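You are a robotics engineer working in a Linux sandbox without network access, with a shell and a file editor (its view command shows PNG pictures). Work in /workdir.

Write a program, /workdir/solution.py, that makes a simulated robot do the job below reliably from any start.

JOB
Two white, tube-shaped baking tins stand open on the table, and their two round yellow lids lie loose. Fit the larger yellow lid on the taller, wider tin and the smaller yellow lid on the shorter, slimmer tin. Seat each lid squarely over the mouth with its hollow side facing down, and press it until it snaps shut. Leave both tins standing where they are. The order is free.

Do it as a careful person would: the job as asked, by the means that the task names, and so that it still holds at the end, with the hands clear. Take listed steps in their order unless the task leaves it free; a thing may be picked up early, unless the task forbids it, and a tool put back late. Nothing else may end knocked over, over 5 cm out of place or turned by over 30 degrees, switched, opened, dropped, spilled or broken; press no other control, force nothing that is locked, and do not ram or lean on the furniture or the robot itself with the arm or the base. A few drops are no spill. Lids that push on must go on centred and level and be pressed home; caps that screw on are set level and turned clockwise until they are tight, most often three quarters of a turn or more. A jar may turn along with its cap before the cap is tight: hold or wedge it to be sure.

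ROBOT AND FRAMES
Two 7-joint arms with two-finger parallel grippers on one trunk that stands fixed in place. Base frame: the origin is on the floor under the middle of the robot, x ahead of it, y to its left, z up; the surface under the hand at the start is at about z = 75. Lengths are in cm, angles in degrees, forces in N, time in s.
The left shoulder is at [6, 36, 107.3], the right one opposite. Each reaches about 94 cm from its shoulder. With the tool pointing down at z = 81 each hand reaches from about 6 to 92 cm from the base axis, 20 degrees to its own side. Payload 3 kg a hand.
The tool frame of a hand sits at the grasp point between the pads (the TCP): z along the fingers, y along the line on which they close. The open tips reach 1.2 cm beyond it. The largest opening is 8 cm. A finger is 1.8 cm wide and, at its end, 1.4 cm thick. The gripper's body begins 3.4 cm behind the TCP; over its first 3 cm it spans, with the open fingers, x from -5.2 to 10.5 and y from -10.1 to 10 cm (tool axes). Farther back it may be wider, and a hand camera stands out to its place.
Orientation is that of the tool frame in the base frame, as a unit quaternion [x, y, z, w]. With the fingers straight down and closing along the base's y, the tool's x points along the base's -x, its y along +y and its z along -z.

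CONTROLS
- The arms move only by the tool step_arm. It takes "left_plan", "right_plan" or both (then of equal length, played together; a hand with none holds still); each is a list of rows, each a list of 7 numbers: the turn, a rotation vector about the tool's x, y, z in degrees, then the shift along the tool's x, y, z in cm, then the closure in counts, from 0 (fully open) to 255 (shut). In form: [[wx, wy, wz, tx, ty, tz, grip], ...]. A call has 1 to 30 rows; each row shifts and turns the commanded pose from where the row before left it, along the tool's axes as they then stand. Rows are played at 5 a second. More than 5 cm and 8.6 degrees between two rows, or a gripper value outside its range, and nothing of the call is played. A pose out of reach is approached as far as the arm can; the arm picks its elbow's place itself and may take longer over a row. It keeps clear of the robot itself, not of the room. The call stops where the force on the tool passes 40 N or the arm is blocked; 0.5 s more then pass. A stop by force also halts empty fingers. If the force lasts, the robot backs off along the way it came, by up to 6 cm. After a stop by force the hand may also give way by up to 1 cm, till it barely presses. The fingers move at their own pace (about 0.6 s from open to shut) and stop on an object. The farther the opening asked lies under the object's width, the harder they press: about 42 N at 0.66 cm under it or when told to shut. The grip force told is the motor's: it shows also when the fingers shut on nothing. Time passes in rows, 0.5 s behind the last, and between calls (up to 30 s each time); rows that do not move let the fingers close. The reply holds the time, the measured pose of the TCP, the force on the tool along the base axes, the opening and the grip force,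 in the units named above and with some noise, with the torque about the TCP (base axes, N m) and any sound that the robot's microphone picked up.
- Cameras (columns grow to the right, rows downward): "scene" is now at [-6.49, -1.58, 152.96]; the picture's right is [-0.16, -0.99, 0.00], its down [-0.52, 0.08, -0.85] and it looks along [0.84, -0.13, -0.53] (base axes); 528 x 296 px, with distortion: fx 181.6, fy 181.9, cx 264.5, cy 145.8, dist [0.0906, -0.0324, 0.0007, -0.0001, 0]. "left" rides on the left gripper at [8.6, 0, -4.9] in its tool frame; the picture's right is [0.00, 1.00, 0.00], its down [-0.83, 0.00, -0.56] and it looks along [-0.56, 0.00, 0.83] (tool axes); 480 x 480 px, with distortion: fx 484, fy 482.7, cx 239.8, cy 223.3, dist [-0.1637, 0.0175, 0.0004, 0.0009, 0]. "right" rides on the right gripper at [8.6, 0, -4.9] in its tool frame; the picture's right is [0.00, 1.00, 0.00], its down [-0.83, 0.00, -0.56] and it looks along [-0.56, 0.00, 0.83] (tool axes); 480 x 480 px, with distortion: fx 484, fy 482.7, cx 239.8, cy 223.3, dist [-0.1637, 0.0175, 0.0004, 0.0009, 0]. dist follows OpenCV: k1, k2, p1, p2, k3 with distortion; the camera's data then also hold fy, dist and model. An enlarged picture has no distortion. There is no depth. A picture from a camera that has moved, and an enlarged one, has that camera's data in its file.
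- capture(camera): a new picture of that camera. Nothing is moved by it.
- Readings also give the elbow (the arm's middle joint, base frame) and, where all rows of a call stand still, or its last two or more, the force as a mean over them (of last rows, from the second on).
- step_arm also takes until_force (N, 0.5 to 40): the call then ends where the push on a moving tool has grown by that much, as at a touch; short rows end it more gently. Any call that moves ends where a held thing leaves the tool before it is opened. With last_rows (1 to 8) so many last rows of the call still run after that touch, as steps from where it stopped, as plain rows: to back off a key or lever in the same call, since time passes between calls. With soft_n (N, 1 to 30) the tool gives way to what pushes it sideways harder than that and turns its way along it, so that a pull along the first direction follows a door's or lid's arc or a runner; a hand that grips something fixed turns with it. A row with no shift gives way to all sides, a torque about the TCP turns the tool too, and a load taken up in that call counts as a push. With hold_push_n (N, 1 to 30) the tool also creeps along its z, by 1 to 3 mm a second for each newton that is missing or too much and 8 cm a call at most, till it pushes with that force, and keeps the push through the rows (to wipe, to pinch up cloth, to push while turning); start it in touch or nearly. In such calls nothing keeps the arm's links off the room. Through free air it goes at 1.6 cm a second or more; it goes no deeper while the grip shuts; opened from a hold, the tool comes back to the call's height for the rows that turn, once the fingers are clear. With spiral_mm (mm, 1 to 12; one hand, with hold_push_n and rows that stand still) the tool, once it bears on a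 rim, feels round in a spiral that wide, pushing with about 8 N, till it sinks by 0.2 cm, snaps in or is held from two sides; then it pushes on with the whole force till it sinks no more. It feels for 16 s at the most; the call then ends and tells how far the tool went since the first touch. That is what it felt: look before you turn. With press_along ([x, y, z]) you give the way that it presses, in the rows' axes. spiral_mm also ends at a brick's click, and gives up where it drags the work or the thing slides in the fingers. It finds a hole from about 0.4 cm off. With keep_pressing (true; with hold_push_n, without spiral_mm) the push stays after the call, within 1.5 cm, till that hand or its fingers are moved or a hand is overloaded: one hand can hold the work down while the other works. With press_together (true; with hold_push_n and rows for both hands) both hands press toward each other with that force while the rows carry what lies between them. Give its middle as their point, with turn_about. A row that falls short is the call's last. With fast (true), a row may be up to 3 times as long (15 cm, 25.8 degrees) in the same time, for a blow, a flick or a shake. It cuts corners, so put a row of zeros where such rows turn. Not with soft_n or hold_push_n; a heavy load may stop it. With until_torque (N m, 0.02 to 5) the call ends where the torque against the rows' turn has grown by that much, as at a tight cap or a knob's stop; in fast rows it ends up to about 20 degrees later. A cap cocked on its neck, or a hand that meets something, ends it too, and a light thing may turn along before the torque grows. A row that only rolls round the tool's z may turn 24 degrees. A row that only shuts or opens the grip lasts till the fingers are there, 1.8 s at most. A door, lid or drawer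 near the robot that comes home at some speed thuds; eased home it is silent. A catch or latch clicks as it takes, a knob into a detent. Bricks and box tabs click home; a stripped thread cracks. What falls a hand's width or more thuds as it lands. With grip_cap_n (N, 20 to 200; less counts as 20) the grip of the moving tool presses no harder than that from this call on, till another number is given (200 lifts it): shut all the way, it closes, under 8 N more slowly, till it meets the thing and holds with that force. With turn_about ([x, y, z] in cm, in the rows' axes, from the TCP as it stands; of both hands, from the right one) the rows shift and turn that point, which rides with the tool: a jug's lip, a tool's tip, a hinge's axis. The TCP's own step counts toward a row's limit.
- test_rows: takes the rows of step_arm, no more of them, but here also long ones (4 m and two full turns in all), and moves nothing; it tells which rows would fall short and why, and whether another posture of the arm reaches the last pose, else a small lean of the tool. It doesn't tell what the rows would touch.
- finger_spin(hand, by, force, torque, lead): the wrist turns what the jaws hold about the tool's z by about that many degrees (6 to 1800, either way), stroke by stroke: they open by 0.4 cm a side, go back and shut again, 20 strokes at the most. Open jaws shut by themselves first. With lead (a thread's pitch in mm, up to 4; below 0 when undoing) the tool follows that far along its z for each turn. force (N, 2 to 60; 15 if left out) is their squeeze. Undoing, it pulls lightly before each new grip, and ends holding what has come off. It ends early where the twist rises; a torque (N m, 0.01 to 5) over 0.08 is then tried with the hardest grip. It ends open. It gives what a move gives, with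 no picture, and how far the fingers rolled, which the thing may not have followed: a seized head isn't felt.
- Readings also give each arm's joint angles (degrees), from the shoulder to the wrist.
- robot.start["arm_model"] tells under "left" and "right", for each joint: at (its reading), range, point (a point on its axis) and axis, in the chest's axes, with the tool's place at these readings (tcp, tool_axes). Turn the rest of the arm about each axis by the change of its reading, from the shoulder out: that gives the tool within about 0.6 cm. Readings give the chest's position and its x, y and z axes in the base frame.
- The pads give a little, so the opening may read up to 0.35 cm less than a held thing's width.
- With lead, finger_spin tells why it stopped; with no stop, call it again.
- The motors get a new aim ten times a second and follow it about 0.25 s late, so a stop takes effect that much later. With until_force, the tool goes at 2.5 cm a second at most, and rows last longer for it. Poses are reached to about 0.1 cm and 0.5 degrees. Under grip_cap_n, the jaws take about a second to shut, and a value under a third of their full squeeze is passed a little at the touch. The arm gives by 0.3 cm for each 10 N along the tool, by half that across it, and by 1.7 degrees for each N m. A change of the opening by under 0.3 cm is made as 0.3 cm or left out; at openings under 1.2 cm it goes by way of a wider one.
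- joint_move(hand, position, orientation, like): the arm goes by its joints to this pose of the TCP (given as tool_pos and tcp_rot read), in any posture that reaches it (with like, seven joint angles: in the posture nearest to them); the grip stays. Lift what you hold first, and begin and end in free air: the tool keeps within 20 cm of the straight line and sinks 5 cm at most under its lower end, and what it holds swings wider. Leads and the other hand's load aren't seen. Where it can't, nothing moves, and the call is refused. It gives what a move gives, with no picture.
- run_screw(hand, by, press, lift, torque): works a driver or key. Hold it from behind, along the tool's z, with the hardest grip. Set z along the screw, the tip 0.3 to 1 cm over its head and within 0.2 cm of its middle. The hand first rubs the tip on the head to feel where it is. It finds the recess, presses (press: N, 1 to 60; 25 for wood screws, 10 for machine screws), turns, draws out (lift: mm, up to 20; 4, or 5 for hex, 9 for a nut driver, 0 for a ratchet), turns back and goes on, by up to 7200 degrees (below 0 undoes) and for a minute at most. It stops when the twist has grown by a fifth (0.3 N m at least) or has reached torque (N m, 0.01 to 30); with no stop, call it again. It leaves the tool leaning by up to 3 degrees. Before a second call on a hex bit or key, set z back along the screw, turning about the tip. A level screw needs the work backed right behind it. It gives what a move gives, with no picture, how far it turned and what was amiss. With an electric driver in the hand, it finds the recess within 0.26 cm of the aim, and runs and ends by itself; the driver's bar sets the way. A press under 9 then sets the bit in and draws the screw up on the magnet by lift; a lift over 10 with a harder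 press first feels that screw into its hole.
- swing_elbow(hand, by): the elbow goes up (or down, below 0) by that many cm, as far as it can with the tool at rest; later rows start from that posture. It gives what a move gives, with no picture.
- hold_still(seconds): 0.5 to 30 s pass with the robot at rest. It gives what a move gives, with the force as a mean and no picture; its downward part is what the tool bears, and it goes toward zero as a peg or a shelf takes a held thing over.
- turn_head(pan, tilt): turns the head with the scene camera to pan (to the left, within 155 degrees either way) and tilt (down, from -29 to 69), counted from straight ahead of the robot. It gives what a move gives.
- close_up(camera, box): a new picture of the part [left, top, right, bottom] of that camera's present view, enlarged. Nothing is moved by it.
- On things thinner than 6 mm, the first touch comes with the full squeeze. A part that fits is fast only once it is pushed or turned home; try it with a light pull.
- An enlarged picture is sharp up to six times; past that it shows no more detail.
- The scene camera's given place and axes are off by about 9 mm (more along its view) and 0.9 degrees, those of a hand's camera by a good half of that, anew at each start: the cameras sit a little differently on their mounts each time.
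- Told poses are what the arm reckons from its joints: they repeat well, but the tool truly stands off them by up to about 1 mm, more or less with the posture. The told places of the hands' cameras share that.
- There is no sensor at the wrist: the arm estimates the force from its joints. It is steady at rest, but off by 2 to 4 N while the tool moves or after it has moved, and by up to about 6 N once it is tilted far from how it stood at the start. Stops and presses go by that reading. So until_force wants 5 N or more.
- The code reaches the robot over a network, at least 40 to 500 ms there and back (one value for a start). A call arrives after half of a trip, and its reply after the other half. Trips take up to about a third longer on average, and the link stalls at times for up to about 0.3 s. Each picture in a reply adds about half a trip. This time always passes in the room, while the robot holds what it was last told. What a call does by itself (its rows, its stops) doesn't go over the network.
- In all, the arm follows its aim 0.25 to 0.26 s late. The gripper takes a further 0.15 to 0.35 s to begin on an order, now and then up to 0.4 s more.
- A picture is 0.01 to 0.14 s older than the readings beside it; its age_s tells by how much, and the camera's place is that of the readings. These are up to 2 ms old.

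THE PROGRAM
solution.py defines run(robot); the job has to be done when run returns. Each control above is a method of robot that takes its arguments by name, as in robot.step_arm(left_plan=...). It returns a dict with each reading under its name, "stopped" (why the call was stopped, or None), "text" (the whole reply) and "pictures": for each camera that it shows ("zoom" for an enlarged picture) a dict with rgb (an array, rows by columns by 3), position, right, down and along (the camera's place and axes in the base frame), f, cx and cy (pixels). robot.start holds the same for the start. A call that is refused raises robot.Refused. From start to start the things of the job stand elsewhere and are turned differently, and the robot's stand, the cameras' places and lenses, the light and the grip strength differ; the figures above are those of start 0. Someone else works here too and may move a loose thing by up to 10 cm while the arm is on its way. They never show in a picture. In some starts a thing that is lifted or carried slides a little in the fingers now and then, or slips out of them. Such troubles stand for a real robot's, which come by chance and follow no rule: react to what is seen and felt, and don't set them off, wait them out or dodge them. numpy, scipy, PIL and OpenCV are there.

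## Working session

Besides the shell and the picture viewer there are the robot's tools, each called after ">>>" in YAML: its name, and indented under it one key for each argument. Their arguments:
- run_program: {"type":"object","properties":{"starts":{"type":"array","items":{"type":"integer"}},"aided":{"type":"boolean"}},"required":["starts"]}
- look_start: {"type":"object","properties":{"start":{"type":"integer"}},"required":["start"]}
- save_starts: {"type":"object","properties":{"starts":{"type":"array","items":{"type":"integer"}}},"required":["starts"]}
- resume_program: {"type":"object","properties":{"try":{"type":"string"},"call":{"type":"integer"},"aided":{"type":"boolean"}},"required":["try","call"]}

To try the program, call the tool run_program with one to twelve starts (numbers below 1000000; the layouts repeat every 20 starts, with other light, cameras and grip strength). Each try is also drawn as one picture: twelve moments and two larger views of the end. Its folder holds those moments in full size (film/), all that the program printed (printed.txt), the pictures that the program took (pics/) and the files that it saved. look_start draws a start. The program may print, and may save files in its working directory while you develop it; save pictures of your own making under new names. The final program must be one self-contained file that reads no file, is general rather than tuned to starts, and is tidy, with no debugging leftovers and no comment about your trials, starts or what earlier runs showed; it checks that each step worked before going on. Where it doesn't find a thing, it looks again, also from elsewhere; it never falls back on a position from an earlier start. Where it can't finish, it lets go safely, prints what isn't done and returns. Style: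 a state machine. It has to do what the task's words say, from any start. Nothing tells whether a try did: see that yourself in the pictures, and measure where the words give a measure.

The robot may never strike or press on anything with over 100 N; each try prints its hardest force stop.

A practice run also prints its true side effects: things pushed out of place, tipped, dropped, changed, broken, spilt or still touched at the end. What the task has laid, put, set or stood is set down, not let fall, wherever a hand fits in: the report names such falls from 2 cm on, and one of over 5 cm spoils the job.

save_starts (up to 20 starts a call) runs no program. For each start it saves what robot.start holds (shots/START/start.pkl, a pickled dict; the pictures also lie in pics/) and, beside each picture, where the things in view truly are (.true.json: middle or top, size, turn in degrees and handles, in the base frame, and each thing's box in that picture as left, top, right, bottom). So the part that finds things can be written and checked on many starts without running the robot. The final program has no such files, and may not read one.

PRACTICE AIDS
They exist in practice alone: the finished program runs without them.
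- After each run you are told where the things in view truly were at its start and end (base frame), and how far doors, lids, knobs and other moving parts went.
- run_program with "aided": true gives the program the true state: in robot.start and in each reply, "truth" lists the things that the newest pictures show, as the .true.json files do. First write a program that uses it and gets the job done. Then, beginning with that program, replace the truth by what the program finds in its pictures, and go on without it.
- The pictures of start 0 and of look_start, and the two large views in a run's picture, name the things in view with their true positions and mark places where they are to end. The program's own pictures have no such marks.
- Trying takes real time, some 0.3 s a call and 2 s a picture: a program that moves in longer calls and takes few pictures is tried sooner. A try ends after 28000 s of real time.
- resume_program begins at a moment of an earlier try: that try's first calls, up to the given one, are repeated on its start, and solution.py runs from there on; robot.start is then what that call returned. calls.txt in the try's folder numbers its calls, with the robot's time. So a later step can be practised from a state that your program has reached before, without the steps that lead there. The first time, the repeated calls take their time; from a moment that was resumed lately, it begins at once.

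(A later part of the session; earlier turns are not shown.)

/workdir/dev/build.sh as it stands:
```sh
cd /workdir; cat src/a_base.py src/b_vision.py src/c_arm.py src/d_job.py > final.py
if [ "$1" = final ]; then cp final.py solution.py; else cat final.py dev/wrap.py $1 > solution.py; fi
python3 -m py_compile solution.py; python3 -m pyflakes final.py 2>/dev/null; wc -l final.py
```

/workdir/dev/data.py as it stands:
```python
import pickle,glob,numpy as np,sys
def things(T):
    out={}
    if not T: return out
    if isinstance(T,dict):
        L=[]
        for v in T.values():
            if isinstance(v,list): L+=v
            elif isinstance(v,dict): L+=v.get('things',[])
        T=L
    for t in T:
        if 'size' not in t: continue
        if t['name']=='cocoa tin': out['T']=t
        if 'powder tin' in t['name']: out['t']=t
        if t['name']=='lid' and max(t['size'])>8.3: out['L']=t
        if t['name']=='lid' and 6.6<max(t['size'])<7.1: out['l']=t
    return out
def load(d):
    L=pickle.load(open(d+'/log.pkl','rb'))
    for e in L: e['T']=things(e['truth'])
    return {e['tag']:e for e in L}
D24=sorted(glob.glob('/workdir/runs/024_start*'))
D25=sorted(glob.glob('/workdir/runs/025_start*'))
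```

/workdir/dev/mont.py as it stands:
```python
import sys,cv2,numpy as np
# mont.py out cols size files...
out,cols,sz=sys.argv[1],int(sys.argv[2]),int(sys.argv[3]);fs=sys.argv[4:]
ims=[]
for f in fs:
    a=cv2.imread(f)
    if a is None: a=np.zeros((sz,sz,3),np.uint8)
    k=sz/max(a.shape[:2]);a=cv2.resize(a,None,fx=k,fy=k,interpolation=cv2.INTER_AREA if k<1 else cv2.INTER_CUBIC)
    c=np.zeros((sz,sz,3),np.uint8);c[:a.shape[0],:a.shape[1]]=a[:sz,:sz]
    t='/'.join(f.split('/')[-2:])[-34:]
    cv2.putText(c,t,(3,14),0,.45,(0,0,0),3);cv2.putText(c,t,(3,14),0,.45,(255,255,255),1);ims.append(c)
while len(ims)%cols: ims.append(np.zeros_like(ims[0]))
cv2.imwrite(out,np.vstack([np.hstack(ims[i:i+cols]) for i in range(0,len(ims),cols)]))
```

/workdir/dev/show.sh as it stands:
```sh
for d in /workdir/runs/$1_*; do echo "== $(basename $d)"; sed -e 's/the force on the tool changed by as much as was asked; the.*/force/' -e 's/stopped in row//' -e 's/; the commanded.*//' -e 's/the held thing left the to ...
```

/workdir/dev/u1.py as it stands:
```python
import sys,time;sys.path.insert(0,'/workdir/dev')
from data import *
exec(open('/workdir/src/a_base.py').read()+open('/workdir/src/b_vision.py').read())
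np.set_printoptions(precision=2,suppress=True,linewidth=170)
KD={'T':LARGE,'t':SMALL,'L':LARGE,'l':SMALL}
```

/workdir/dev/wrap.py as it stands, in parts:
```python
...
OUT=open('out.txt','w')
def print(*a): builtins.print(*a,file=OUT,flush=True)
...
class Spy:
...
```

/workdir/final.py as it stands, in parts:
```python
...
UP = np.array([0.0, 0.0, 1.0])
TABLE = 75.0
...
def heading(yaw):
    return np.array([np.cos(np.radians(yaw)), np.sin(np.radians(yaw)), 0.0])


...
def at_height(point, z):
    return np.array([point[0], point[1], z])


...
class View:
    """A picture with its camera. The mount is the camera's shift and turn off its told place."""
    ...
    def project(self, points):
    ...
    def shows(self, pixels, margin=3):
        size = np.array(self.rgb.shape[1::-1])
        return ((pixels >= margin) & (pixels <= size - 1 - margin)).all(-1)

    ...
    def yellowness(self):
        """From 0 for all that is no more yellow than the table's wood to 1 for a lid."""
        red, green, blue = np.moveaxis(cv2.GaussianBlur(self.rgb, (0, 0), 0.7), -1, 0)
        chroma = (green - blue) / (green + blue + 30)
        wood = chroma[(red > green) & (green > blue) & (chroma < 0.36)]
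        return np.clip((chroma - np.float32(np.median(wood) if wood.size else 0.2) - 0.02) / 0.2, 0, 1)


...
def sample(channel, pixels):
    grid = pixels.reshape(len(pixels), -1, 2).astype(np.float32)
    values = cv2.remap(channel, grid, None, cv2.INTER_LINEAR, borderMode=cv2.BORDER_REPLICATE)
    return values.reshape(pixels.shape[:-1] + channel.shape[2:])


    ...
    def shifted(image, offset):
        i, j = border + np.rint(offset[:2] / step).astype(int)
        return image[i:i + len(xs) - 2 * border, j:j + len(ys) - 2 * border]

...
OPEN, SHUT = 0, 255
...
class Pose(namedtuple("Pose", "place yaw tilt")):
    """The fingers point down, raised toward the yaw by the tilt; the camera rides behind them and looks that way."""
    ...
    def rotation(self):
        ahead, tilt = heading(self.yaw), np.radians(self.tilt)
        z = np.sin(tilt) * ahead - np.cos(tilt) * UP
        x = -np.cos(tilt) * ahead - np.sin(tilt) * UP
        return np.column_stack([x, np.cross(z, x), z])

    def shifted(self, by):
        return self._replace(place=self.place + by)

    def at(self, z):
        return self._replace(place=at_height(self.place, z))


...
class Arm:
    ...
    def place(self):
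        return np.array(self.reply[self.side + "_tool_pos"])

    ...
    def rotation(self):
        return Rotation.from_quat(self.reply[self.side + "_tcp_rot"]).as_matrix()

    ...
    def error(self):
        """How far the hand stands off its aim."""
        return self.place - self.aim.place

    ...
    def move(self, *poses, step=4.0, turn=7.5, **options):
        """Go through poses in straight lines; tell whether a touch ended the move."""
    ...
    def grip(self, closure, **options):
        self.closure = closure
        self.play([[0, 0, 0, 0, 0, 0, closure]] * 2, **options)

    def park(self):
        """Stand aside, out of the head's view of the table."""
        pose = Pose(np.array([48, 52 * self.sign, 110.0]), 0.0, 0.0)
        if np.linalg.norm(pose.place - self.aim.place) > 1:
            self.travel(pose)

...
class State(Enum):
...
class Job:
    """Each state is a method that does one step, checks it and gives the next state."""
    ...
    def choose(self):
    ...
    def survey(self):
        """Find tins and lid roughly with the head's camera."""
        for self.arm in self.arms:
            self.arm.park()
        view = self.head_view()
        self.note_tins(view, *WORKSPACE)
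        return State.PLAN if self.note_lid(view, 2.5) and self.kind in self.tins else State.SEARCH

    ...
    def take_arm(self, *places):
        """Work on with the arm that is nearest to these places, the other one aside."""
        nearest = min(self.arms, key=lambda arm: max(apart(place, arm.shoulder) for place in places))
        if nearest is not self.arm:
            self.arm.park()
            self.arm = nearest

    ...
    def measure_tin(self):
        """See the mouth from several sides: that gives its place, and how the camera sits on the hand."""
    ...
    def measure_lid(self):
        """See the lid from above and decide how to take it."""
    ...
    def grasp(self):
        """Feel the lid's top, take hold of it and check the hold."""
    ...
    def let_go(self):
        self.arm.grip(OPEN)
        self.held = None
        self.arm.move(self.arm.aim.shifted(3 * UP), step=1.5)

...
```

>>> run_program:
  starts: [6,9,64,65,77,79]
  aided: true

```text
start 6: the program ran to its end; ended at 74 s after 41 calls; force stops 0; side effects: none; picture: runs/027_start6/film.png
truly, at the start (base frame, cm): cocoa tin middle [86.7, 5.7, 81.3], turned 149.0 degrees; empty baking powder tin middle [66.6, -21.2, 80.0], turned 109.0 degrees; lid middle [65.0, 21.0, 75.9], turned -90.0 degrees; lid middle [63.0, -7.0, 75.9], turned -90.0 degrees; lid middle [87.0, 32.0, 85.3], turned -80.0 degrees
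truly, at the end (base frame, cm): cocoa tin middle [86.7, 5.7, 81.3], turned 149.0 degrees; empty baking powder tin middle [66.6, -21.2, 80.0], turned 109.0 degrees

start 9: the program ran to its end; ended at 61 s after 41 calls; force stops 0; side effects: none; picture: runs/027_start9/film.png
truly, at the start (base frame, cm): cocoa tin middle [82.9, 1.6, 81.3], turned -25.0 degrees; empty baking powder tin middle [56.5, -30.5, 80.0], turned -105.0 degrees; lid middle [65.0, 21.0, 75.9], turned -90.0 degrees; lid middle [63.0, -7.0, 75.9], turned -90.0 degrees; lid middle [87.0, 32.0, 85.3], turned -80.0 degrees; teaspoon middle [85.0, 20.0, 75.7], turned -15.0 degrees; choc spread jar middle [87.0, 32.0, 80.5], turned -80.0 degrees
truly, at the end (base frame, cm): cocoa tin middle [82.9, 1.6, 81.3], turned -25.0 degrees; empty baking powder tin middle [56.5, -30.5, 80.0], turned -105.0 degrees

start 64: the program ran to its end; ended at 135 s after 89 calls; force stops 1, the hardest at 40 N; side effects: none; picture: runs/027_start64/film.png
truly, at the start (base frame, cm): cocoa tin middle [66.8, 7.4, 81.3], turned 175.0 degrees; empty baking powder tin middle [48.5, -32.8, 80.0], turned -32.0 degrees; lid middle [67.0, 42.0, 85.3], turned -80.0 degrees; choc spread jar middle [67.0, 42.0, 80.5], turned -80.0 degrees; teaspoon middle [65.0, 30.0, 75.7], turned -15.0 degrees; salt drum lid middle [91.5, 30.5, 92.8], turned -65.0 degrees; lid middle [45.0, 31.0, 75.9], turned -90.0 degrees; wooden spoon middle [78.0, -42.5, 75.8], turned 2.0 degrees; mug middle [83.9, 16.3, 79.8], turned -20.0 degrees; salt drum middle [91.5, 30.5, 84.0], turned -65.0 degrees; checked tea towel middle [77.9, -15.7, 75.2], its own corners [[72.0, -34.5, 75.1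], [71.9, -34.4, 75.3], [97.4, -18.5, 75.3], [97.5, -18.6, 75.1]], 51% lying open; lid middle [43.0, 3.0, 75.9], turned -90.0 degrees; baking tray middle [80.0, -61.5, 75.9], turned 0.0 degrees; tablespoon middle [91.0, -35.6, 75.4], turned -174.0 degrees; steel mixing bowl middle [87.6, -8.5, 80.2], turned -90.0 degrees
truly, at the end (base frame, cm): cocoa tin middle [66.9, 7.3, 81.3], turned 176.0 degrees; empty baking powder tin middle [48.5, -32.8, 80.0], turned -32.0 degrees; lid middle [67.0, 42.0, 85.3], turned -80.0 degrees; lid middle [50.4, 38.7, 75.9], turned -86.0 degrees; choc spread jar middle [67.0, 42.0, 80.5], turned -80.0 degrees; kitchen scale tare button middle [70.8, 54.9, 76.9], slid to -0.0 (shut 0.0, open 0.2); dial middle [65.0, 79.5, 79.8], turned to 0.0 degrees (shut 0.0, open 355.0)
truly, parts that move: dial turns from 0 (shut) to 355 (open) degrees: 0 at the start, 0 to 0 on the way, 0 at the end; kitchen scale tare button slides from 0 (shut) to 2 (open) mm: -0 at the start, -0 to -0 on the way, -0 at the end

start 65: the program ran to its end; ended at 62 s after 41 calls; force stops 0; side effects: none; picture: runs/027_start65/film.png
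truly, at the start (base frame, cm): cocoa tin middle [88.0, 11.2, 81.3], turned -149.0 degrees; empty baking powder tin middle [63.4, -22.9, 80.0], turned 39.0 degrees; lid middle [65.0, 26.0, 75.9], turned -90.0 degrees; lid middle [87.0, 37.0, 85.3], turned -80.0 degrees; choc spread jar middle [87.0, 37.0, 80.5], turned -80.0 degrees; teaspoon middle [85.0, 25.0, 75.7], turned -15.0 degrees; lid middle [63.0, -2.0, 75.9], turned -90.0 degrees
truly, at the end (base frame, cm): cocoa tin middle [88.0, 11.1, 81.3], turned -148.0 degrees; empty baking powder tin middle [63.4, -22.9, 80.0], turned 39.0 degrees

start 77: the program ran to its end; ended at 63 s after 42 calls; force stops 0; side effects: none; picture: runs/027_start77/film.png
truly, at the start (base frame, cm): cocoa tin middle [55.8, 7.6, 81.3], turned -99.0 degrees; empty baking powder tin middle [71.3, -20.2, 80.0], turned 146.0 degrees; lid middle [65.0, 26.0, 75.9], turned -90.0 degrees; lid middle [63.0, -2.0, 75.9], turned -90.0 degrees; lid middle [87.0, 37.0, 85.3], turned -80.0 degrees; choc spread jar middle [87.0, 37.0, 80.5], turned -80.0 degrees; teaspoon middle [85.0, 25.0, 75.7], turned -15.0 degrees
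truly, at the end (base frame, cm): cocoa tin middle [55.8, 7.5, 81.3], turned -98.0 degrees; empty baking powder tin middle [71.3, -20.2, 80.0], turned 146.0 degrees

start 79: the program ran to its end; ended at 99 s after 63 calls; force stops 0; side effects: none; picture: runs/027_start79/film.png
truly, at the start (base frame, cm): cocoa tin middle [84.4, -5.8, 81.3], turned -156.0 degrees; empty baking powder tin middle [67.1, -31.8, 80.0], turned -167.0 degrees; lid middle [82.0, 27.0, 85.3], turned -80.0 degrees; lid middle [60.0, 16.0, 75.9], turned -90.0 degrees; choc spread jar middle [82.0, 27.0, 80.5], turned -80.0 degrees; teaspoon middle [80.0, 15.0, 75.7], turned -15.0 degrees; lid middle [58.0, -12.0, 75.9], turned -90.0 degrees; kitchen scale tare button middle [85.8, 39.9, 76.9], slid to -0.0 (shut 0.0, open 0.2); salt drum lid middle [106.5, 15.5, 92.8], turned -65.0 degrees; mug middle [98.9, 1.3, 79.8], turned -20.0 degrees
truly, at the end (base frame, cm): cocoa tin middle [84.4, -5.8, 81.3], turned -157.0 degrees; empty baking powder tin middle [67.1, -31.8, 80.0], turned -167.0 degrees
truly, parts that move: kitchen scale tare button slides from 0 (shut) to 2 (open) mm: -0 at the start, -0 to -0 on the way, -0 at the end
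```

```bash
cd /workdir; bash dev/show.sh 027 170 | grep -E "==|CARRY>|INSPECT>|SEAT"
```

```text
== 027_start6
30/12 Tl CARRY>SEAT tin [86.67  5.67] e[-0.03 -0.03] held [-1.94 -0.03  1.84] [ 0.9 -0.6] w7.7 g21.5 y-21 t16 e[ 0.01 -0.03  0.1 ] 16
33/12 Tl SEAT>INSPECT
37/14 Tl INSPECT>NUDGE lid [86.36  5.72 87.99] 17 e[ 0.06  0.02 -0.01] 17
== 027_start64
30/12 Tl CARRY>SEAT tin [66.84  7.31] e[ 0.04 -0.09] held [-1.57 -0.07  1.8 ] [ 0.6 -0.2] w7.87 g16.5 y-25 t7 e[-0.03 -0.03 -0.05] 8
33/12 Tl SEAT>INSPECT
38/14 Tl INSPECT>SURVEY
59/18 Tl CARRY>None tin [66.84  7.31] e[-0.06  0.01] held [-1.14  0.04  1.74] [0.3 0.1] w7.46 g0.0 y1 t1 e[ -3.52  -6.78 -15.77] 0 thud (left hand): LOST; the comman
== 027_start65
30/12 Tl CARRY>SEAT tin [88.08 11.17] e[ 0.08 -0.03] held [-1.81 -0.01  1.79] [ 0.2 -0.3] w7.78 g17.7 y-17 t14 e[-0.08 -0.02 -0.03] 14
33/12 Tl SEAT>INSPECT
37/14 Tl INSPECT>PRESS lid [88.03 11.13 87.21] 0 e[ 0.03 -0.07  0.11] 0
== 027_start77
30/12 Tl CARRY>SEAT tin [55.76  7.6 ] e[-0.04  0.  ] held [-1.7  -0.03  1.86] [-0.3  0.8] w7.8 g19.1 y-30 t7 e[ 0.04 -0.02  0.07] 7
33/12 Tl SEAT>INSPECT
38/14 Tl INSPECT>PRESS lid [55.82  7.56 87.2 ] 0 e[0.02 0.06 0.1 ] 0
== 027_start79
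30/11 Tr CARRY>None tin [84.35 -5.82] e[-0.05 -0.02] held [-1.11 -0.05  1.8 ] [-0.4 -0. ] w7.54 g0.1 y44 t-0 e[  0.23  -0.05 -10.07] 0 (right hand): LOST; the comma
52/16 Tr CARRY>SEAT tin [84.37 -5.81] e[-0.03 -0.01] held [-1.41 -0.03  1.81] [-1.3  0.1] w7.85 g18.1 y21 t9 e[-0.01 -0.01 -0.03] 8
55/16 Tr SEAT>INSPECT
59/18 Tr INSPECT>PRESS lid [84.34 -5.73 87.24] 0 e[-0.06 -0.03  0.14] 0
== 027_start9
30/12 Tl CARRY>SEAT tin [82.88  1.64] e[-0.02  0.04] held [-1.75  0.03  1.93] [1.  0.7] w7.76 g20.6 y-24 t10 e[-0.02  0.01  0.11] 11
33/12 Tl SEAT>INSPECT
37/14 Tl INSPECT>PRESS lid [82.9   1.6  87.17] 0 e[-0.   -0.    0.07] 0
```

```bash
cd /workdir; cut -c1-200 runs/027_start64/out.txt | tail -n +5; cd runs/027_start64; python3 ../../dev/mont.py /tmp/m.png 4 400 1[1-8]*.png
```

```text
30/12 Tl CARRY>SEAT tin [66.84  7.31] e[ 0.04 -0.09] held [-1.57 -0.07  1.8 ] [ 0.6 -0.2] w7.87 g16.5 y-25 t7 e[-0.03 -0.03 -0.05] 8
33/12 Tl SEAT>INSPECT
38/14 Tl INSPECT>SURVEY
41/16 Tr SURVEY>PLAN tin [66.84  7.31] e[-0.06  0.01] lid [49.19 39.75 76.31] 0 thud
45/17 Tl MEASURE_LID>GRASP lid [49.98 41.36 76.21] 0 e[-0.12 -0.14  0.31] 0
47/18 Tl GRASP>CARRY lid [50.07 41.41 76.  ] 0 e[-0.03 -0.09  0.1 ] 0 held [-1.14  0.04  1.74] [0.3 0.1] w7.87 g15.6 y7 t0 touch
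59/18 Tl CARRY>None tin [66.84  7.31] e[-0.06  0.01] held [-1.14  0.04  1.74] [0.3 0.1] w7.46 g0.0 y1 t1 e[ -3.52  -6.78 -15.77] 0 thud (left hand): the held thing left the tool; the comman
CARRY: stopped in row 9 (left hand): the held thing left the tool; the commanded pose is now the measured one
60/18 Tl RECOVER>SURVEY
63/20 Tr SURVEY>PLAN tin [66.84  7.31] e[-0.06  0.01] lid [49.27 37.07 76.39] 0
67/21 Tl MEASURE_LID>GRASP lid [50.1  38.66 76.23] 0 e[-0.2  -0.04  0.33] 0
69/22 Tl GRASP>None lid [50.17 38.71 75.98] 0 e[-0.13  0.01  0.08] 0 touch (left hand): the force on the tool passed its limit a
GRASP: stopped in row 1 (left hand): the force on the tool passed its limit at 40 N (the readings are from after the stop); the commanded pose is now the measured one
79/22 Tl RECOVER>SURVEY
82/24 Tr SURVEY>PLAN tin [66.84  7.31] e[-0.06  0.01] lid [49.37 37.01 76.44] 0
86/25 Tl MEASURE_LID>GRASP lid [50.23 38.64 76.19] 0 e[-0.17 -0.06  0.29] 0
Giving up on the large lid.
88/25 Tl GIVE_UP>CHOOSE
88/25 Tr FINISH>DONE
The large lid is NOT fitted.
The small lid is NOT fitted.
time 135.3
```

View /tmp/m.png

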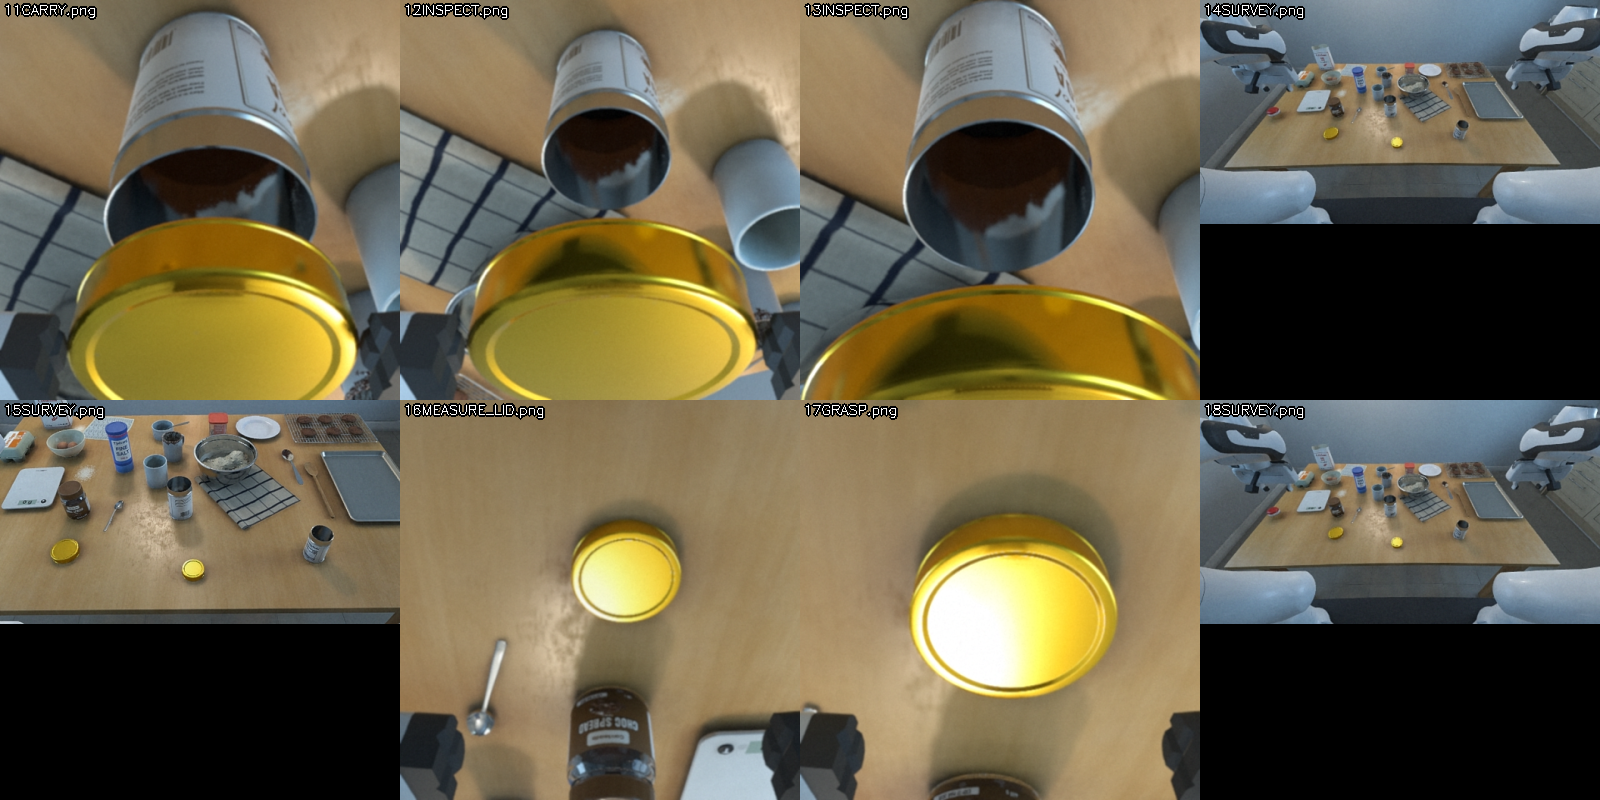

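```bash
cd /workdir; sed -n 70,80p runs/027_start64/calls.txt | cut -c1-220; cd dev; cat > u4.py <<'E'
from u1 import *
for d in D24:
    L=load(d);s=d[-2:]
    for tag,e in L.items():
        if 'grip' in tag:
            k=tag[0];lk={'T':'L','t':'l'}[k];h=e['cam']
            def off(e):
                R=Rotation.from_quat(e['state'][h+'_tcp_rot']).as_matrix();return R.T@(np.array(e['T'][lk]['centre'])-e['state'][h+'_tool_pos'])
            e2=L.get(tag.replace('grip','held'))
            if lk not in e['T']: continue
            s+='  | '+k+(' %s'%(off(e2)-off(e))[[0,2]].round(1) if e2 and lk in e2['T'] else ' lost' if tag.replace('grip','lost') in L else ' ?')
    print(s)
E
python3 u4.py; grep -h -E "STOP" ../runs/024_*/out.txt | cut -c1-45 | tr '\n' ';'
```

```text
70 106.0 s step_arm
71 111.6 s step_arm
72 111.8 s capture
73 113.6 s step_arm
74 115.9 s step_arm
75 116.8 s step_arm
76 118.8 s step_arm
77 120.2 s step_arm
78 122.1 s step_arm
79 123.2 s step_arm
80 124.3 s step_arm
61  | T lost  | T [-0.  0.]  | t lost  | t [ 0.1 -0. ]
62  | T [ 0.1 -0. ]  | t [-0.  0.]
63  | T [-0.1 -0. ]  | t [-0.1  0. ]
64  | T lost  | T lost  | T [ 0. -0.]  | t [0.1 0.1]
65  | T lost  | T ?  | T [-0.1  0.1]  | t [-0.   0.1]
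67  | T [ 0.1 -0. ]  | t [0. 0.]
70  | T [-0. -0.]  | t [-0.  0.]
73  | T [-0. -0.]  | t [0.1 0. ]
74  | T [-0.  -0.1]  | t [ 0.  -0.1]
77  | T lost
78  | T lost  | T ?  | T [ 0. -0.]  | t [0.  0.1]
79  | T lost  | T ?  | T ?  | t [-0.1 -0. ]
STOP lift stopped in row 4 (left hand): the h;STOP carry stopped in row 4 (right hand): the;STOP seat stopped in row 5 (left hand): the f;STOP lift stopped in row 3 (left hand): the h;STOP carry stopped in row 3 (left hand): the ;STOP seat stopped in row 5 (left hand): the f;STOP lift stopped in row 4 (left hand): the h;STOP near stopped in row 2 (left hand): the h;STOP seat stopped in row 5 (right hand): the ;STOP seat stopped in row 5 (right hand): the ;STOP seat stopped in row 5 (right hand): the ;STOP carry stopped in row 5 (left hand): the ;STOP lift stopped in row 5 (left hand): the h;STOP seat stopped in row 5 (left hand): the f;STOP carry stopped in row 6 (right hand): the;STOP seat stopped in row 5 (right hand): the ;
```

```bash
cd /workdir; cat > dev/x2.py <<'E'
VAR=[dict(c=16,rest=-.15,sp=3),dict(c=16,rest=-.15,sp=1),dict(c=9,rest=-.15,sp=3),dict(c=30,rest=-.15,sp=3),dict(c=16,rest=0.,sp=3)]
NT=15
def run(robot):
    sp=Spy(robot);j=Job(sp);j.choose.__func__
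    import io
    global OUT
    real=OUT;OUT=open('trace.txt','w')
    def say(*a): builtins.print(*a,file=real,flush=True)
    try:
        j.choose();j.survey();j.take_arm(j.lid);a=j.arm;j.measure_tin();home=j.lid[:3].copy()
        for n in range(NT):
            V=VAR[n%len(VAR)]
            def crown(approach,hold):
                a.closure=OPEN
                a.move(approach.shifted(1.2*UP),step=.5);a.move(approach.shifted(.2*UP),step=.4)
                hold=hold.shifted(-.7*a.error[2]*UP)
                a.move(hold.shifted(.2*UP),step=.3);V['z1']=a.place[2]-j.lid[2]-.9
                a.move(hold.shifted(V['rest']*UP));V['z2']=a.place[2]-j.lid[2]-.9;V['f']=a.reply[a.side+'_force'][2]
                a.grip(V['c']);a.grip(V['c'])
            j.take_by_crown=crown
            try:
                for k in range(3):
                    s=j.measure_lid()
                    if s is State.GRASP: s=j.grasp()
                    if s is State.CARRY: break
                    if s is State.SURVEY: j.survey();j.take_arm(home)
                else: say(n,'no grasp',s,j.lid);break
                w0,g0=a.width,a.squeeze;p=a.aim;back=p.shifted(at_height(home-j.lid[:3],0));side=p.shifted([-4,6*a.sign,0])
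                msg=f"{n%len(VAR)} z {V['z1']:.2f} {V['z2']:.2f} f{V['f']:.0f} w{w0} g{g0:.0f}"
                try:
                    a.move(p.at(91),side.at(91),back.at(91),step=V['sp']);w1=a.width
                    a.move(back.shifted(.3*UP),step=3);w2=a.width
                    say(msg,'OK',w1,w2)
                    a.grip(OPEN);a.move(back.shifted(.3*UP-1.5*heading(p.yaw)),step=.5)
                    j.lid=np.r_[home,0,0]
                except Interrupted as e: say(msg,'LOST',str(e)[11:17],'z%.0f'%a.place[2],a.width)
                j.let_go()
            except Interrupted as e: say(n,'INT',e);j.let_go()
    except Exception: say(traceback.format_exc())
E
bash dev/build.sh dev/x2.py
```

```text
1053 final.py
```

>>> run_program:
  starts: [80,79,83,64]

```text
start 80: the program ran to its end; ended at 559 s after 321 calls; force stops 0; side effects: none; picture: runs/028_start80/film.png
truly, at the start (base frame, cm): cocoa tin middle [78.7, -5.6, 81.3], turned 48.0 degrees; empty baking powder tin middle [68.4, -22.2, 80.0], turned -119.0 degrees; lid middle [65.0, 16.0, 75.9], turned -90.0 degrees; lid middle [63.0, -12.0, 75.9], turned -90.0 degrees; lid middle [87.0, 27.0, 85.3], turned -80.0 degrees; choc spread jar middle [87.0, 27.0, 80.5], turned -80.0 degrees; teaspoon middle [85.0, 15.0, 75.7], turned -15.0 degrees
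truly, at the end (base frame, cm): cocoa tin middle [78.7, -5.6, 81.3], turned 48.0 degrees; empty baking powder tin middle [68.4, -22.2, 80.0], turned -119.0 degrees; lid middle [61.8, 20.2, 75.9], turned -84.0 degrees; choc spread jar middle [87.0, 27.0, 80.5], turned -80.0 degrees; teaspoon middle [85.0, 15.0, 75.7], turned -15.0 degrees; lid middle [63.0, -12.0, 75.9], turned -90.0 degrees

start 79: the program ran to its end; ended at 205 s after 129 calls; force stops 0; side effects: none; picture: runs/028_start79/film.png
truly, at the start (base frame, cm): cocoa tin middle [84.4, -5.8, 81.3], turned -156.0 degrees; empty baking powder tin middle [67.1, -31.8, 80.0], turned -167.0 degrees; lid middle [82.0, 27.0, 85.3], turned -80.0 degrees; lid middle [60.0, 16.0, 75.9], turned -90.0 degrees; choc spread jar middle [82.0, 27.0, 80.5], turned -80.0 degrees; teaspoon middle [80.0, 15.0, 75.7], turned -15.0 degrees; lid middle [58.0, -12.0, 75.9], turned -90.0 degrees; kitchen scale tare button middle [85.8, 39.9, 76.9], slid to -0.0 (shut 0.0, open 0.2); salt drum lid middle [106.5, 15.5, 92.8], turned -65.0 degrees; mug middle [98.9, 1.3, 79.8], turned -20.0 degrees
truly, at the end (base frame, cm): cocoa tin middle [84.4, -5.8, 81.3], turned -156.0 degrees; empty baking powder tin middle [67.1, -31.8, 80.0], turned -167.0 degrees; lid middle [53.1, 21.1, 75.9], turned 171.0 degrees; choc spread jar middle [82.0, 27.0, 80.5], turned -80.0 degrees; teaspoon middle [80.0, 15.0, 75.7], turned -15.0 degrees; lid middle [82.0, 27.0, 85.3], turned -80.0 degrees; lid middle [58.0, -12.0, 75.9], turned -90.0 degrees
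truly, parts that move: kitchen scale tare button slides from 0 (shut) to 2 (open) mm: -0 at the start, -0 to -0 on the way, -0 at the end

start 83: the program ran to its end; ended at 552 s after 316 calls; force stops 0; side effects: none; picture: runs/028_start83/film.png
truly, at the start (base frame, cm): cocoa tin middle [80.3, -5.7, 81.3], turned -34.0 degrees; empty baking powder tin middle [72.9, -43.1, 80.0], turned 49.0 degrees; lid middle [65.0, 16.0, 75.9], turned -90.0 degrees; lid middle [63.0, -12.0, 75.9], turned -90.0 degrees; lid middle [87.0, 27.0, 85.3], turned -80.0 degrees; choc spread jar middle [87.0, 27.0, 80.5], turned -80.0 degrees; teaspoon middle [85.0, 15.0, 75.7], turned -15.0 degrees
truly, at the end (base frame, cm): cocoa tin middle [80.3, -5.7, 81.3], turned -34.0 degrees; empty baking powder tin middle [72.9, -43.1, 80.0], turned 49.0 degrees; lid middle [67.8, 14.7, 75.9], turned -85.0 degrees; teaspoon middle [85.0, 15.0, 75.7], turned -15.0 degrees; lid middle [63.0, -12.0, 75.9], turned -90.0 degrees; mug middle [103.9, 1.3, 79.8], turned -20.0 degrees

start 64: the program ran to its end; ended at 522 s after 309 calls; force stops 0; side effects: none; picture: runs/028_start64/film.png
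truly, at the start (base frame, cm): cocoa tin middle [66.8, 7.4, 81.3], turned 175.0 degrees; empty baking powder tin middle [48.5, -32.8, 80.0], turned -32.0 degrees; lid middle [67.0, 42.0, 85.3], turned -80.0 degrees; choc spread jar middle [67.0, 42.0, 80.5], turned -80.0 degrees; teaspoon middle [65.0, 30.0, 75.7], turned -15.0 degrees; salt drum lid middle [91.5, 30.5, 92.8], turned -65.0 degrees; lid middle [45.0, 31.0, 75.9], turned -90.0 degrees; wooden spoon middle [78.0, -42.5, 75.8], turned 2.0 degrees; mug middle [83.9, 16.3, 79.8], turned -20.0 degrees; salt drum middle [91.5, 30.5, 84.0], turned -65.0 degrees; checked tea towel middle [77.9, -15.7, 75.2], its own corners [[72.0, -34.5, 75.1], [71.9, -34.4, 75.3], [97.4, -18.5, 75.3], [97.5, -18.6, 75.1]], 51% lying open; lid middle [43.0, 3.0, 75.9], turned -90.0 degrees; baking tray middle [80.0, -61.5, 75.9], turned 0.0 degrees; tablespoon middle [91.0, -35.6, 75.4], turned -174.0 degrees; steel mixing bowl middle [87.6, -8.5, 80.2], turned -90.0 degrees
truly, at the end (base frame, cm): cocoa tin middle [66.8, 7.4, 81.3], turned 175.0 degrees; empty baking powder tin middle [48.5, -32.8, 80.0], turned -32.0 degrees; lid middle [44.8, 29.5, 75.9], turned -100.0 degrees; teaspoon middle [65.0, 30.0, 75.7], turned -15.0 degrees; lid middle [43.0, 3.0, 75.9], turned -90.0 degrees; mug middle [83.9, 16.3, 79.8], turned -20.0 degrees
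truly, parts that move: dial turns from 0 (shut) to 355 (open) degrees: 0 at the start, 0 to 0 on the way, 0 at the end; kitchen scale tare button slides from 0 (shut) to 2 (open) mm: -0 at the start, -0 to -0 on the way, -0 at the end
```

```bash
cd /workdir; for d in runs/028_*; do echo == $d; sort -s -k1,1 $d/out.txt | cut -c1-100; done
```

```text
== runs/028_start64
0 z 1.10 0.89 f5 w7.87 g16 OK 7.87 7.74
0 z 1.08 0.87 f6 w7.87 g16 LOST row 5  z90 7.3
0 z 0.98 0.87 f7 w7.84 g16 OK 7.62 7.62
1 z 1.14 0.89 f4 w7.84 g16 OK 7.78 7.78
1 z 1.08 0.90 f7 w7.84 g16 OK 7.84 7.84
1 z 1.02 0.88 f7 w7.87 g17 LOST row 5  z78 7.49
2 z 1.04 0.87 f4 w7.87 g17 LOST row 5  z78 7.68
2 z 1.11 0.91 f5 w7.87 g18 OK 7.87 7.87
2 z 1.08 0.91 f8 w7.87 g17 OK 7.87 7.87
3 z 1.07 0.89 f4 w7.84 g28 OK 7.84 7.84
3 z 0.99 0.87 f6 w7.87 g29 OK 7.84 7.84
3 z 1.02 0.87 f5 w7.81 g28 OK 7.81 7.81
4 z 1.04 0.86 f3 w7.84 g16 OK 7.84 7.84
4 z 1.02 0.90 f4 w7.87 g15 OK 7.87 7.62
4 z 1.03 0.91 f2 w7.87 g17 OK 7.87 7.74
== runs/028_start79
0 z 1.03 0.88 f3 w7.82 g18 LOST row 6  z91 7.27
1 z 1.06 0.88 f6 w7.85 g17 OK 7.85 7.85
2 z 1.06 0.87 f3 w7.87 g18 OK 7.87 7.87
3 z 1.08 0.89 f4 w7.85 g30 LOST row 5  z78 6.86
4 z 1.04 0.89 f1 w7.82 g17 LOST row 4  z81 7.46
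5 no grasp State.FLIP [53.17 21.   76.   -1.52  0.86]
== runs/028_start80
0 z 1.08 0.89 f4 w7.85 g17 OK 7.85 7.85
0 z 1.02 0.87 f4 w7.87 g17 OK 7.77 7.74
0 z 1.06 0.87 f2 w7.89 g17 OK 7.89 7.72
1 z 1.05 0.88 f3 w7.85 g18 OK 7.85 7.74
1 z 1.04 0.87 f2 w7.89 g18 LOST row 19 z91 7.46
1 z 1.05 0.89 f3 w7.89 g17 OK 7.89 7.89
2 z 1.01 0.88 f4 w7.85 g18 LOST row 6  z91 7.75
2 z 1.01 0.92 f1 w7.85 g18 OK 7.85 7.85
2 z 1.06 0.88 f4 w7.89 g18 OK 7.89 7.89
3 z 1.06 0.88 f4 w7.8 g28 OK 7.58 7.58
3 z 1.05 0.90 f4 w7.84 g29 LOST row 10 z91 7.11
3 z 1.05 0.92 f1 w7.8 g29 OK 7.7 7.7
4 z 1.04 0.90 f2 w7.87 g18 LOST row 10 z91 7.46
4 z 1.05 0.89 f2 w7.89 g18 OK 7.89 7.89
4 z 1.03 0.88 f-2 w7.89 g18 LOST row 11 z91 7.46
== runs/028_start83
0 z 1.10 0.90 f6 w7.88 g18 OK 7.88 7.88
0 z 1.04 0.89 f5 w7.83 g18 OK 7.83 7.83
0 z 0.98 0.87 f5 w7.88 g18 OK 7.88 7.88
1 z 1.07 0.90 f5 w7.85 g18 OK 7.83 7.83
1 z 0.99 0.88 f6 w7.88 g18 OK 7.88 7.88
1 z 1.04 0.89 f6 w7.83 g17 OK 7.83 7.85
2 z 1.04 0.88 f5 w7.88 g17 OK 7.88 7.88
2 z 1.02 0.85 f6 w7.88 g18 OK 7.85 7.85
2 z 1.05 0.89 f6 w7.88 g18 OK 7.88 7.88
3 z 1.02 0.89 f7 w7.83 g31 OK 7.83 7.83
3 z 1.03 0.88 f4 w7.83 g36 OK 7.83 7.83
3 z 1.02 0.86 f6 w7.83 g31 OK 7.83 7.83
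4 z 1.08 0.91 f4 w7.85 g18 OK 7.85 7.85
4 z 1.03 0.91 f3 w7.83 g18 OK 7.83 7.83
4 z 1.09 0.90 f3 w7.88 g19 OK 7.88 7.88
```

```bash
cd /workdir; cat > dev/x3.py <<'E'
def run(robot):
    j=Job(robot)
    for a in j.arms: a.park()
    for a in j.arms:
        for spot in ([45,25],[65,35],[65,5],[75,25],[55,-10]):
            line=''
            for yaw in range(-240,241,30):
                c=np.array([spot[0],spot[1]*a.sign,79.3]);ps=[Pose(c+[0,0,17],yaw,22.),Pose(c+[0,0,4],yaw,22.),Pose(c+[0,0,4],yaw,-69.),Pose(c,yaw,-69.),Pose(c+4*heading(yaw)+[0,0,2],yaw,-69.)]
                rows=[];prev=a.aim
                for goal in ps:
                    st=prev;n=int(np.hypot(goal.yaw-st.yaw,goal.tilt-st.tilt)/25)+1
                    for sh in np.arange(1,n+1)/n:
                        p=Pose(*(x+(y-x)*sh for x,y in zip(st,goal)))
                        rows.append([*Rotation.from_matrix(prev.rotation.T@p.rotation).as_rotvec(degrees=True).tolist(),*(prev.rotation.T@(p.place-prev.place)).tolist(),0]);prev=p
                try: t=robot.test_rows(**{a.side+'_plan':rows})['text']
                except robot.Refused as e: t=str(e)
                ok='every row is in reach' in t
                line+=f' {yaw}' if ok else ' .'
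                if not ok and spot==[65,35] and a.side=='left' and yaw in(-180,0,150): print('   ',yaw,len(rows),t[:300])
            print(a.side,spot,line)
E
bash dev/build.sh dev/x3.py; cd dev; cat > u5.py <<'E'
from u1 import *
def bare_table(view):
    xs,ys=np.arange(20,111.),np.arange(-80,81.)
    px=view.project(np.stack(np.broadcast_arrays(xs[:,None],ys[None,:],TABLE),-1))
    red,green,blue=np.moveaxis(sample(cv2.GaussianBlur(view.rgb,(0,0),1),px),-1,0)
    warm=(red>green-5)&(red-blue>0.08*red)
    wood=(warm|(red>250))&(red>0.6*np.median(red[warm]))&(sample(view.yellowness(),px)<0.3)&view.shows(px)
    return ~cv2.morphologyEx((~wood).astype(np.uint8),cv2.MORPH_OPEN,np.ones((2,2))).astype(bool),sample(view.rgb,px)
ims=[]
for d in D24:
    b,rgb=bare_table(View(load(d)['scenez']['pic']));im=rgb[:,:,::-1].copy();im[~b]=im[~b]*.4+[150,0,0];ims.append(cv2.resize(im[::-1,::-1].astype(np.uint8),None,fx=3,fy=3,interpolation=0))
cv2.imwrite('/tmp/m.png',np.vstack([np.hstack(ims[i:i+3]) for i in range(0,12,3)]))
E
python3 u5.py
```

```text
1053 final.py
```

>>> run_program:
  starts: [0]
  aided: true

```text
start 0: the program ran to its end; ended at 29 s after 172 calls; force stops 0; side effects: none; picture: runs/029_start0/film.png
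truly, at the start (base frame, cm): cocoa tin middle [78.7, -5.6, 81.3], turned 48.0 degrees; empty baking powder tin middle [68.4, -22.2, 80.0], turned -119.0 degrees; lid middle [65.0, 16.0, 75.9], turned -90.0 degrees; lid middle [63.0, -12.0, 75.9], turned -90.0 degrees; lid middle [87.0, 27.0, 85.3], turned -80.0 degrees; choc spread jar middle [87.0, 27.0, 80.5], turned -80.0 degrees; teaspoon middle [85.0, 15.0, 75.7], turned -15.0 degrees
truly, at the end (base frame, cm): cocoa tin middle [78.7, -5.6, 81.3], turned 48.0 degrees; empty baking powder tin middle [68.4, -22.2, 80.0], turned -119.0 degrees
```

```bash
cd /workdir; cat runs/029_*/out.txt
```

```text
left [45, 25]  -240 . -180 -150 -120 -90 -60 -30 0 30 60 90 120 150 . . .
    -180 15 left hand would fall short: row 13, 14, 15 (row 13: joint 5 at its end (1 is at the shoulder); short by 0.0 cm and 11.0 degrees; no clear posture reaches the last pose from here; it does with the tool turned by [5.0, 0.0, 14.0] degrees about the base axes)
    0 8 left hand would fall short: row 6, 7, 8 (row 6: the arm is stretched; short by 0.0 cm and 12.0 degrees; no clear posture reaches the last pose from here)
left [65, 35]  . . . -150 -120 -90 -60 . . . 60 90 120 150 . . .
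left [65, 5]  -240 . -180 -150 -120 . . . . . 60 90 . . . . .
left [75, 25]  . . -180 -150 -120 -90 . . . . . 90 120 . . . .
left [55, -10]  . -210 -180 -150 -120 . . . . 30 60 90 . . . . .
right [45, 25]  . . . -150 -120 -90 -60 -30 0 30 60 90 120 150 180 . 240
right [65, 35]  . . . -150 -120 -90 -60 . . . 60 90 120 150 . . .
right [65, 5]  . . . . . -90 -60 . . . . . 120 150 180 . 240
right [75, 25]  . . . . -120 -90 . . . . . 90 120 150 180 . .
right [55, -10]  . . . . . -90 -60 -30 . . . . 120 150 180 210 .
```

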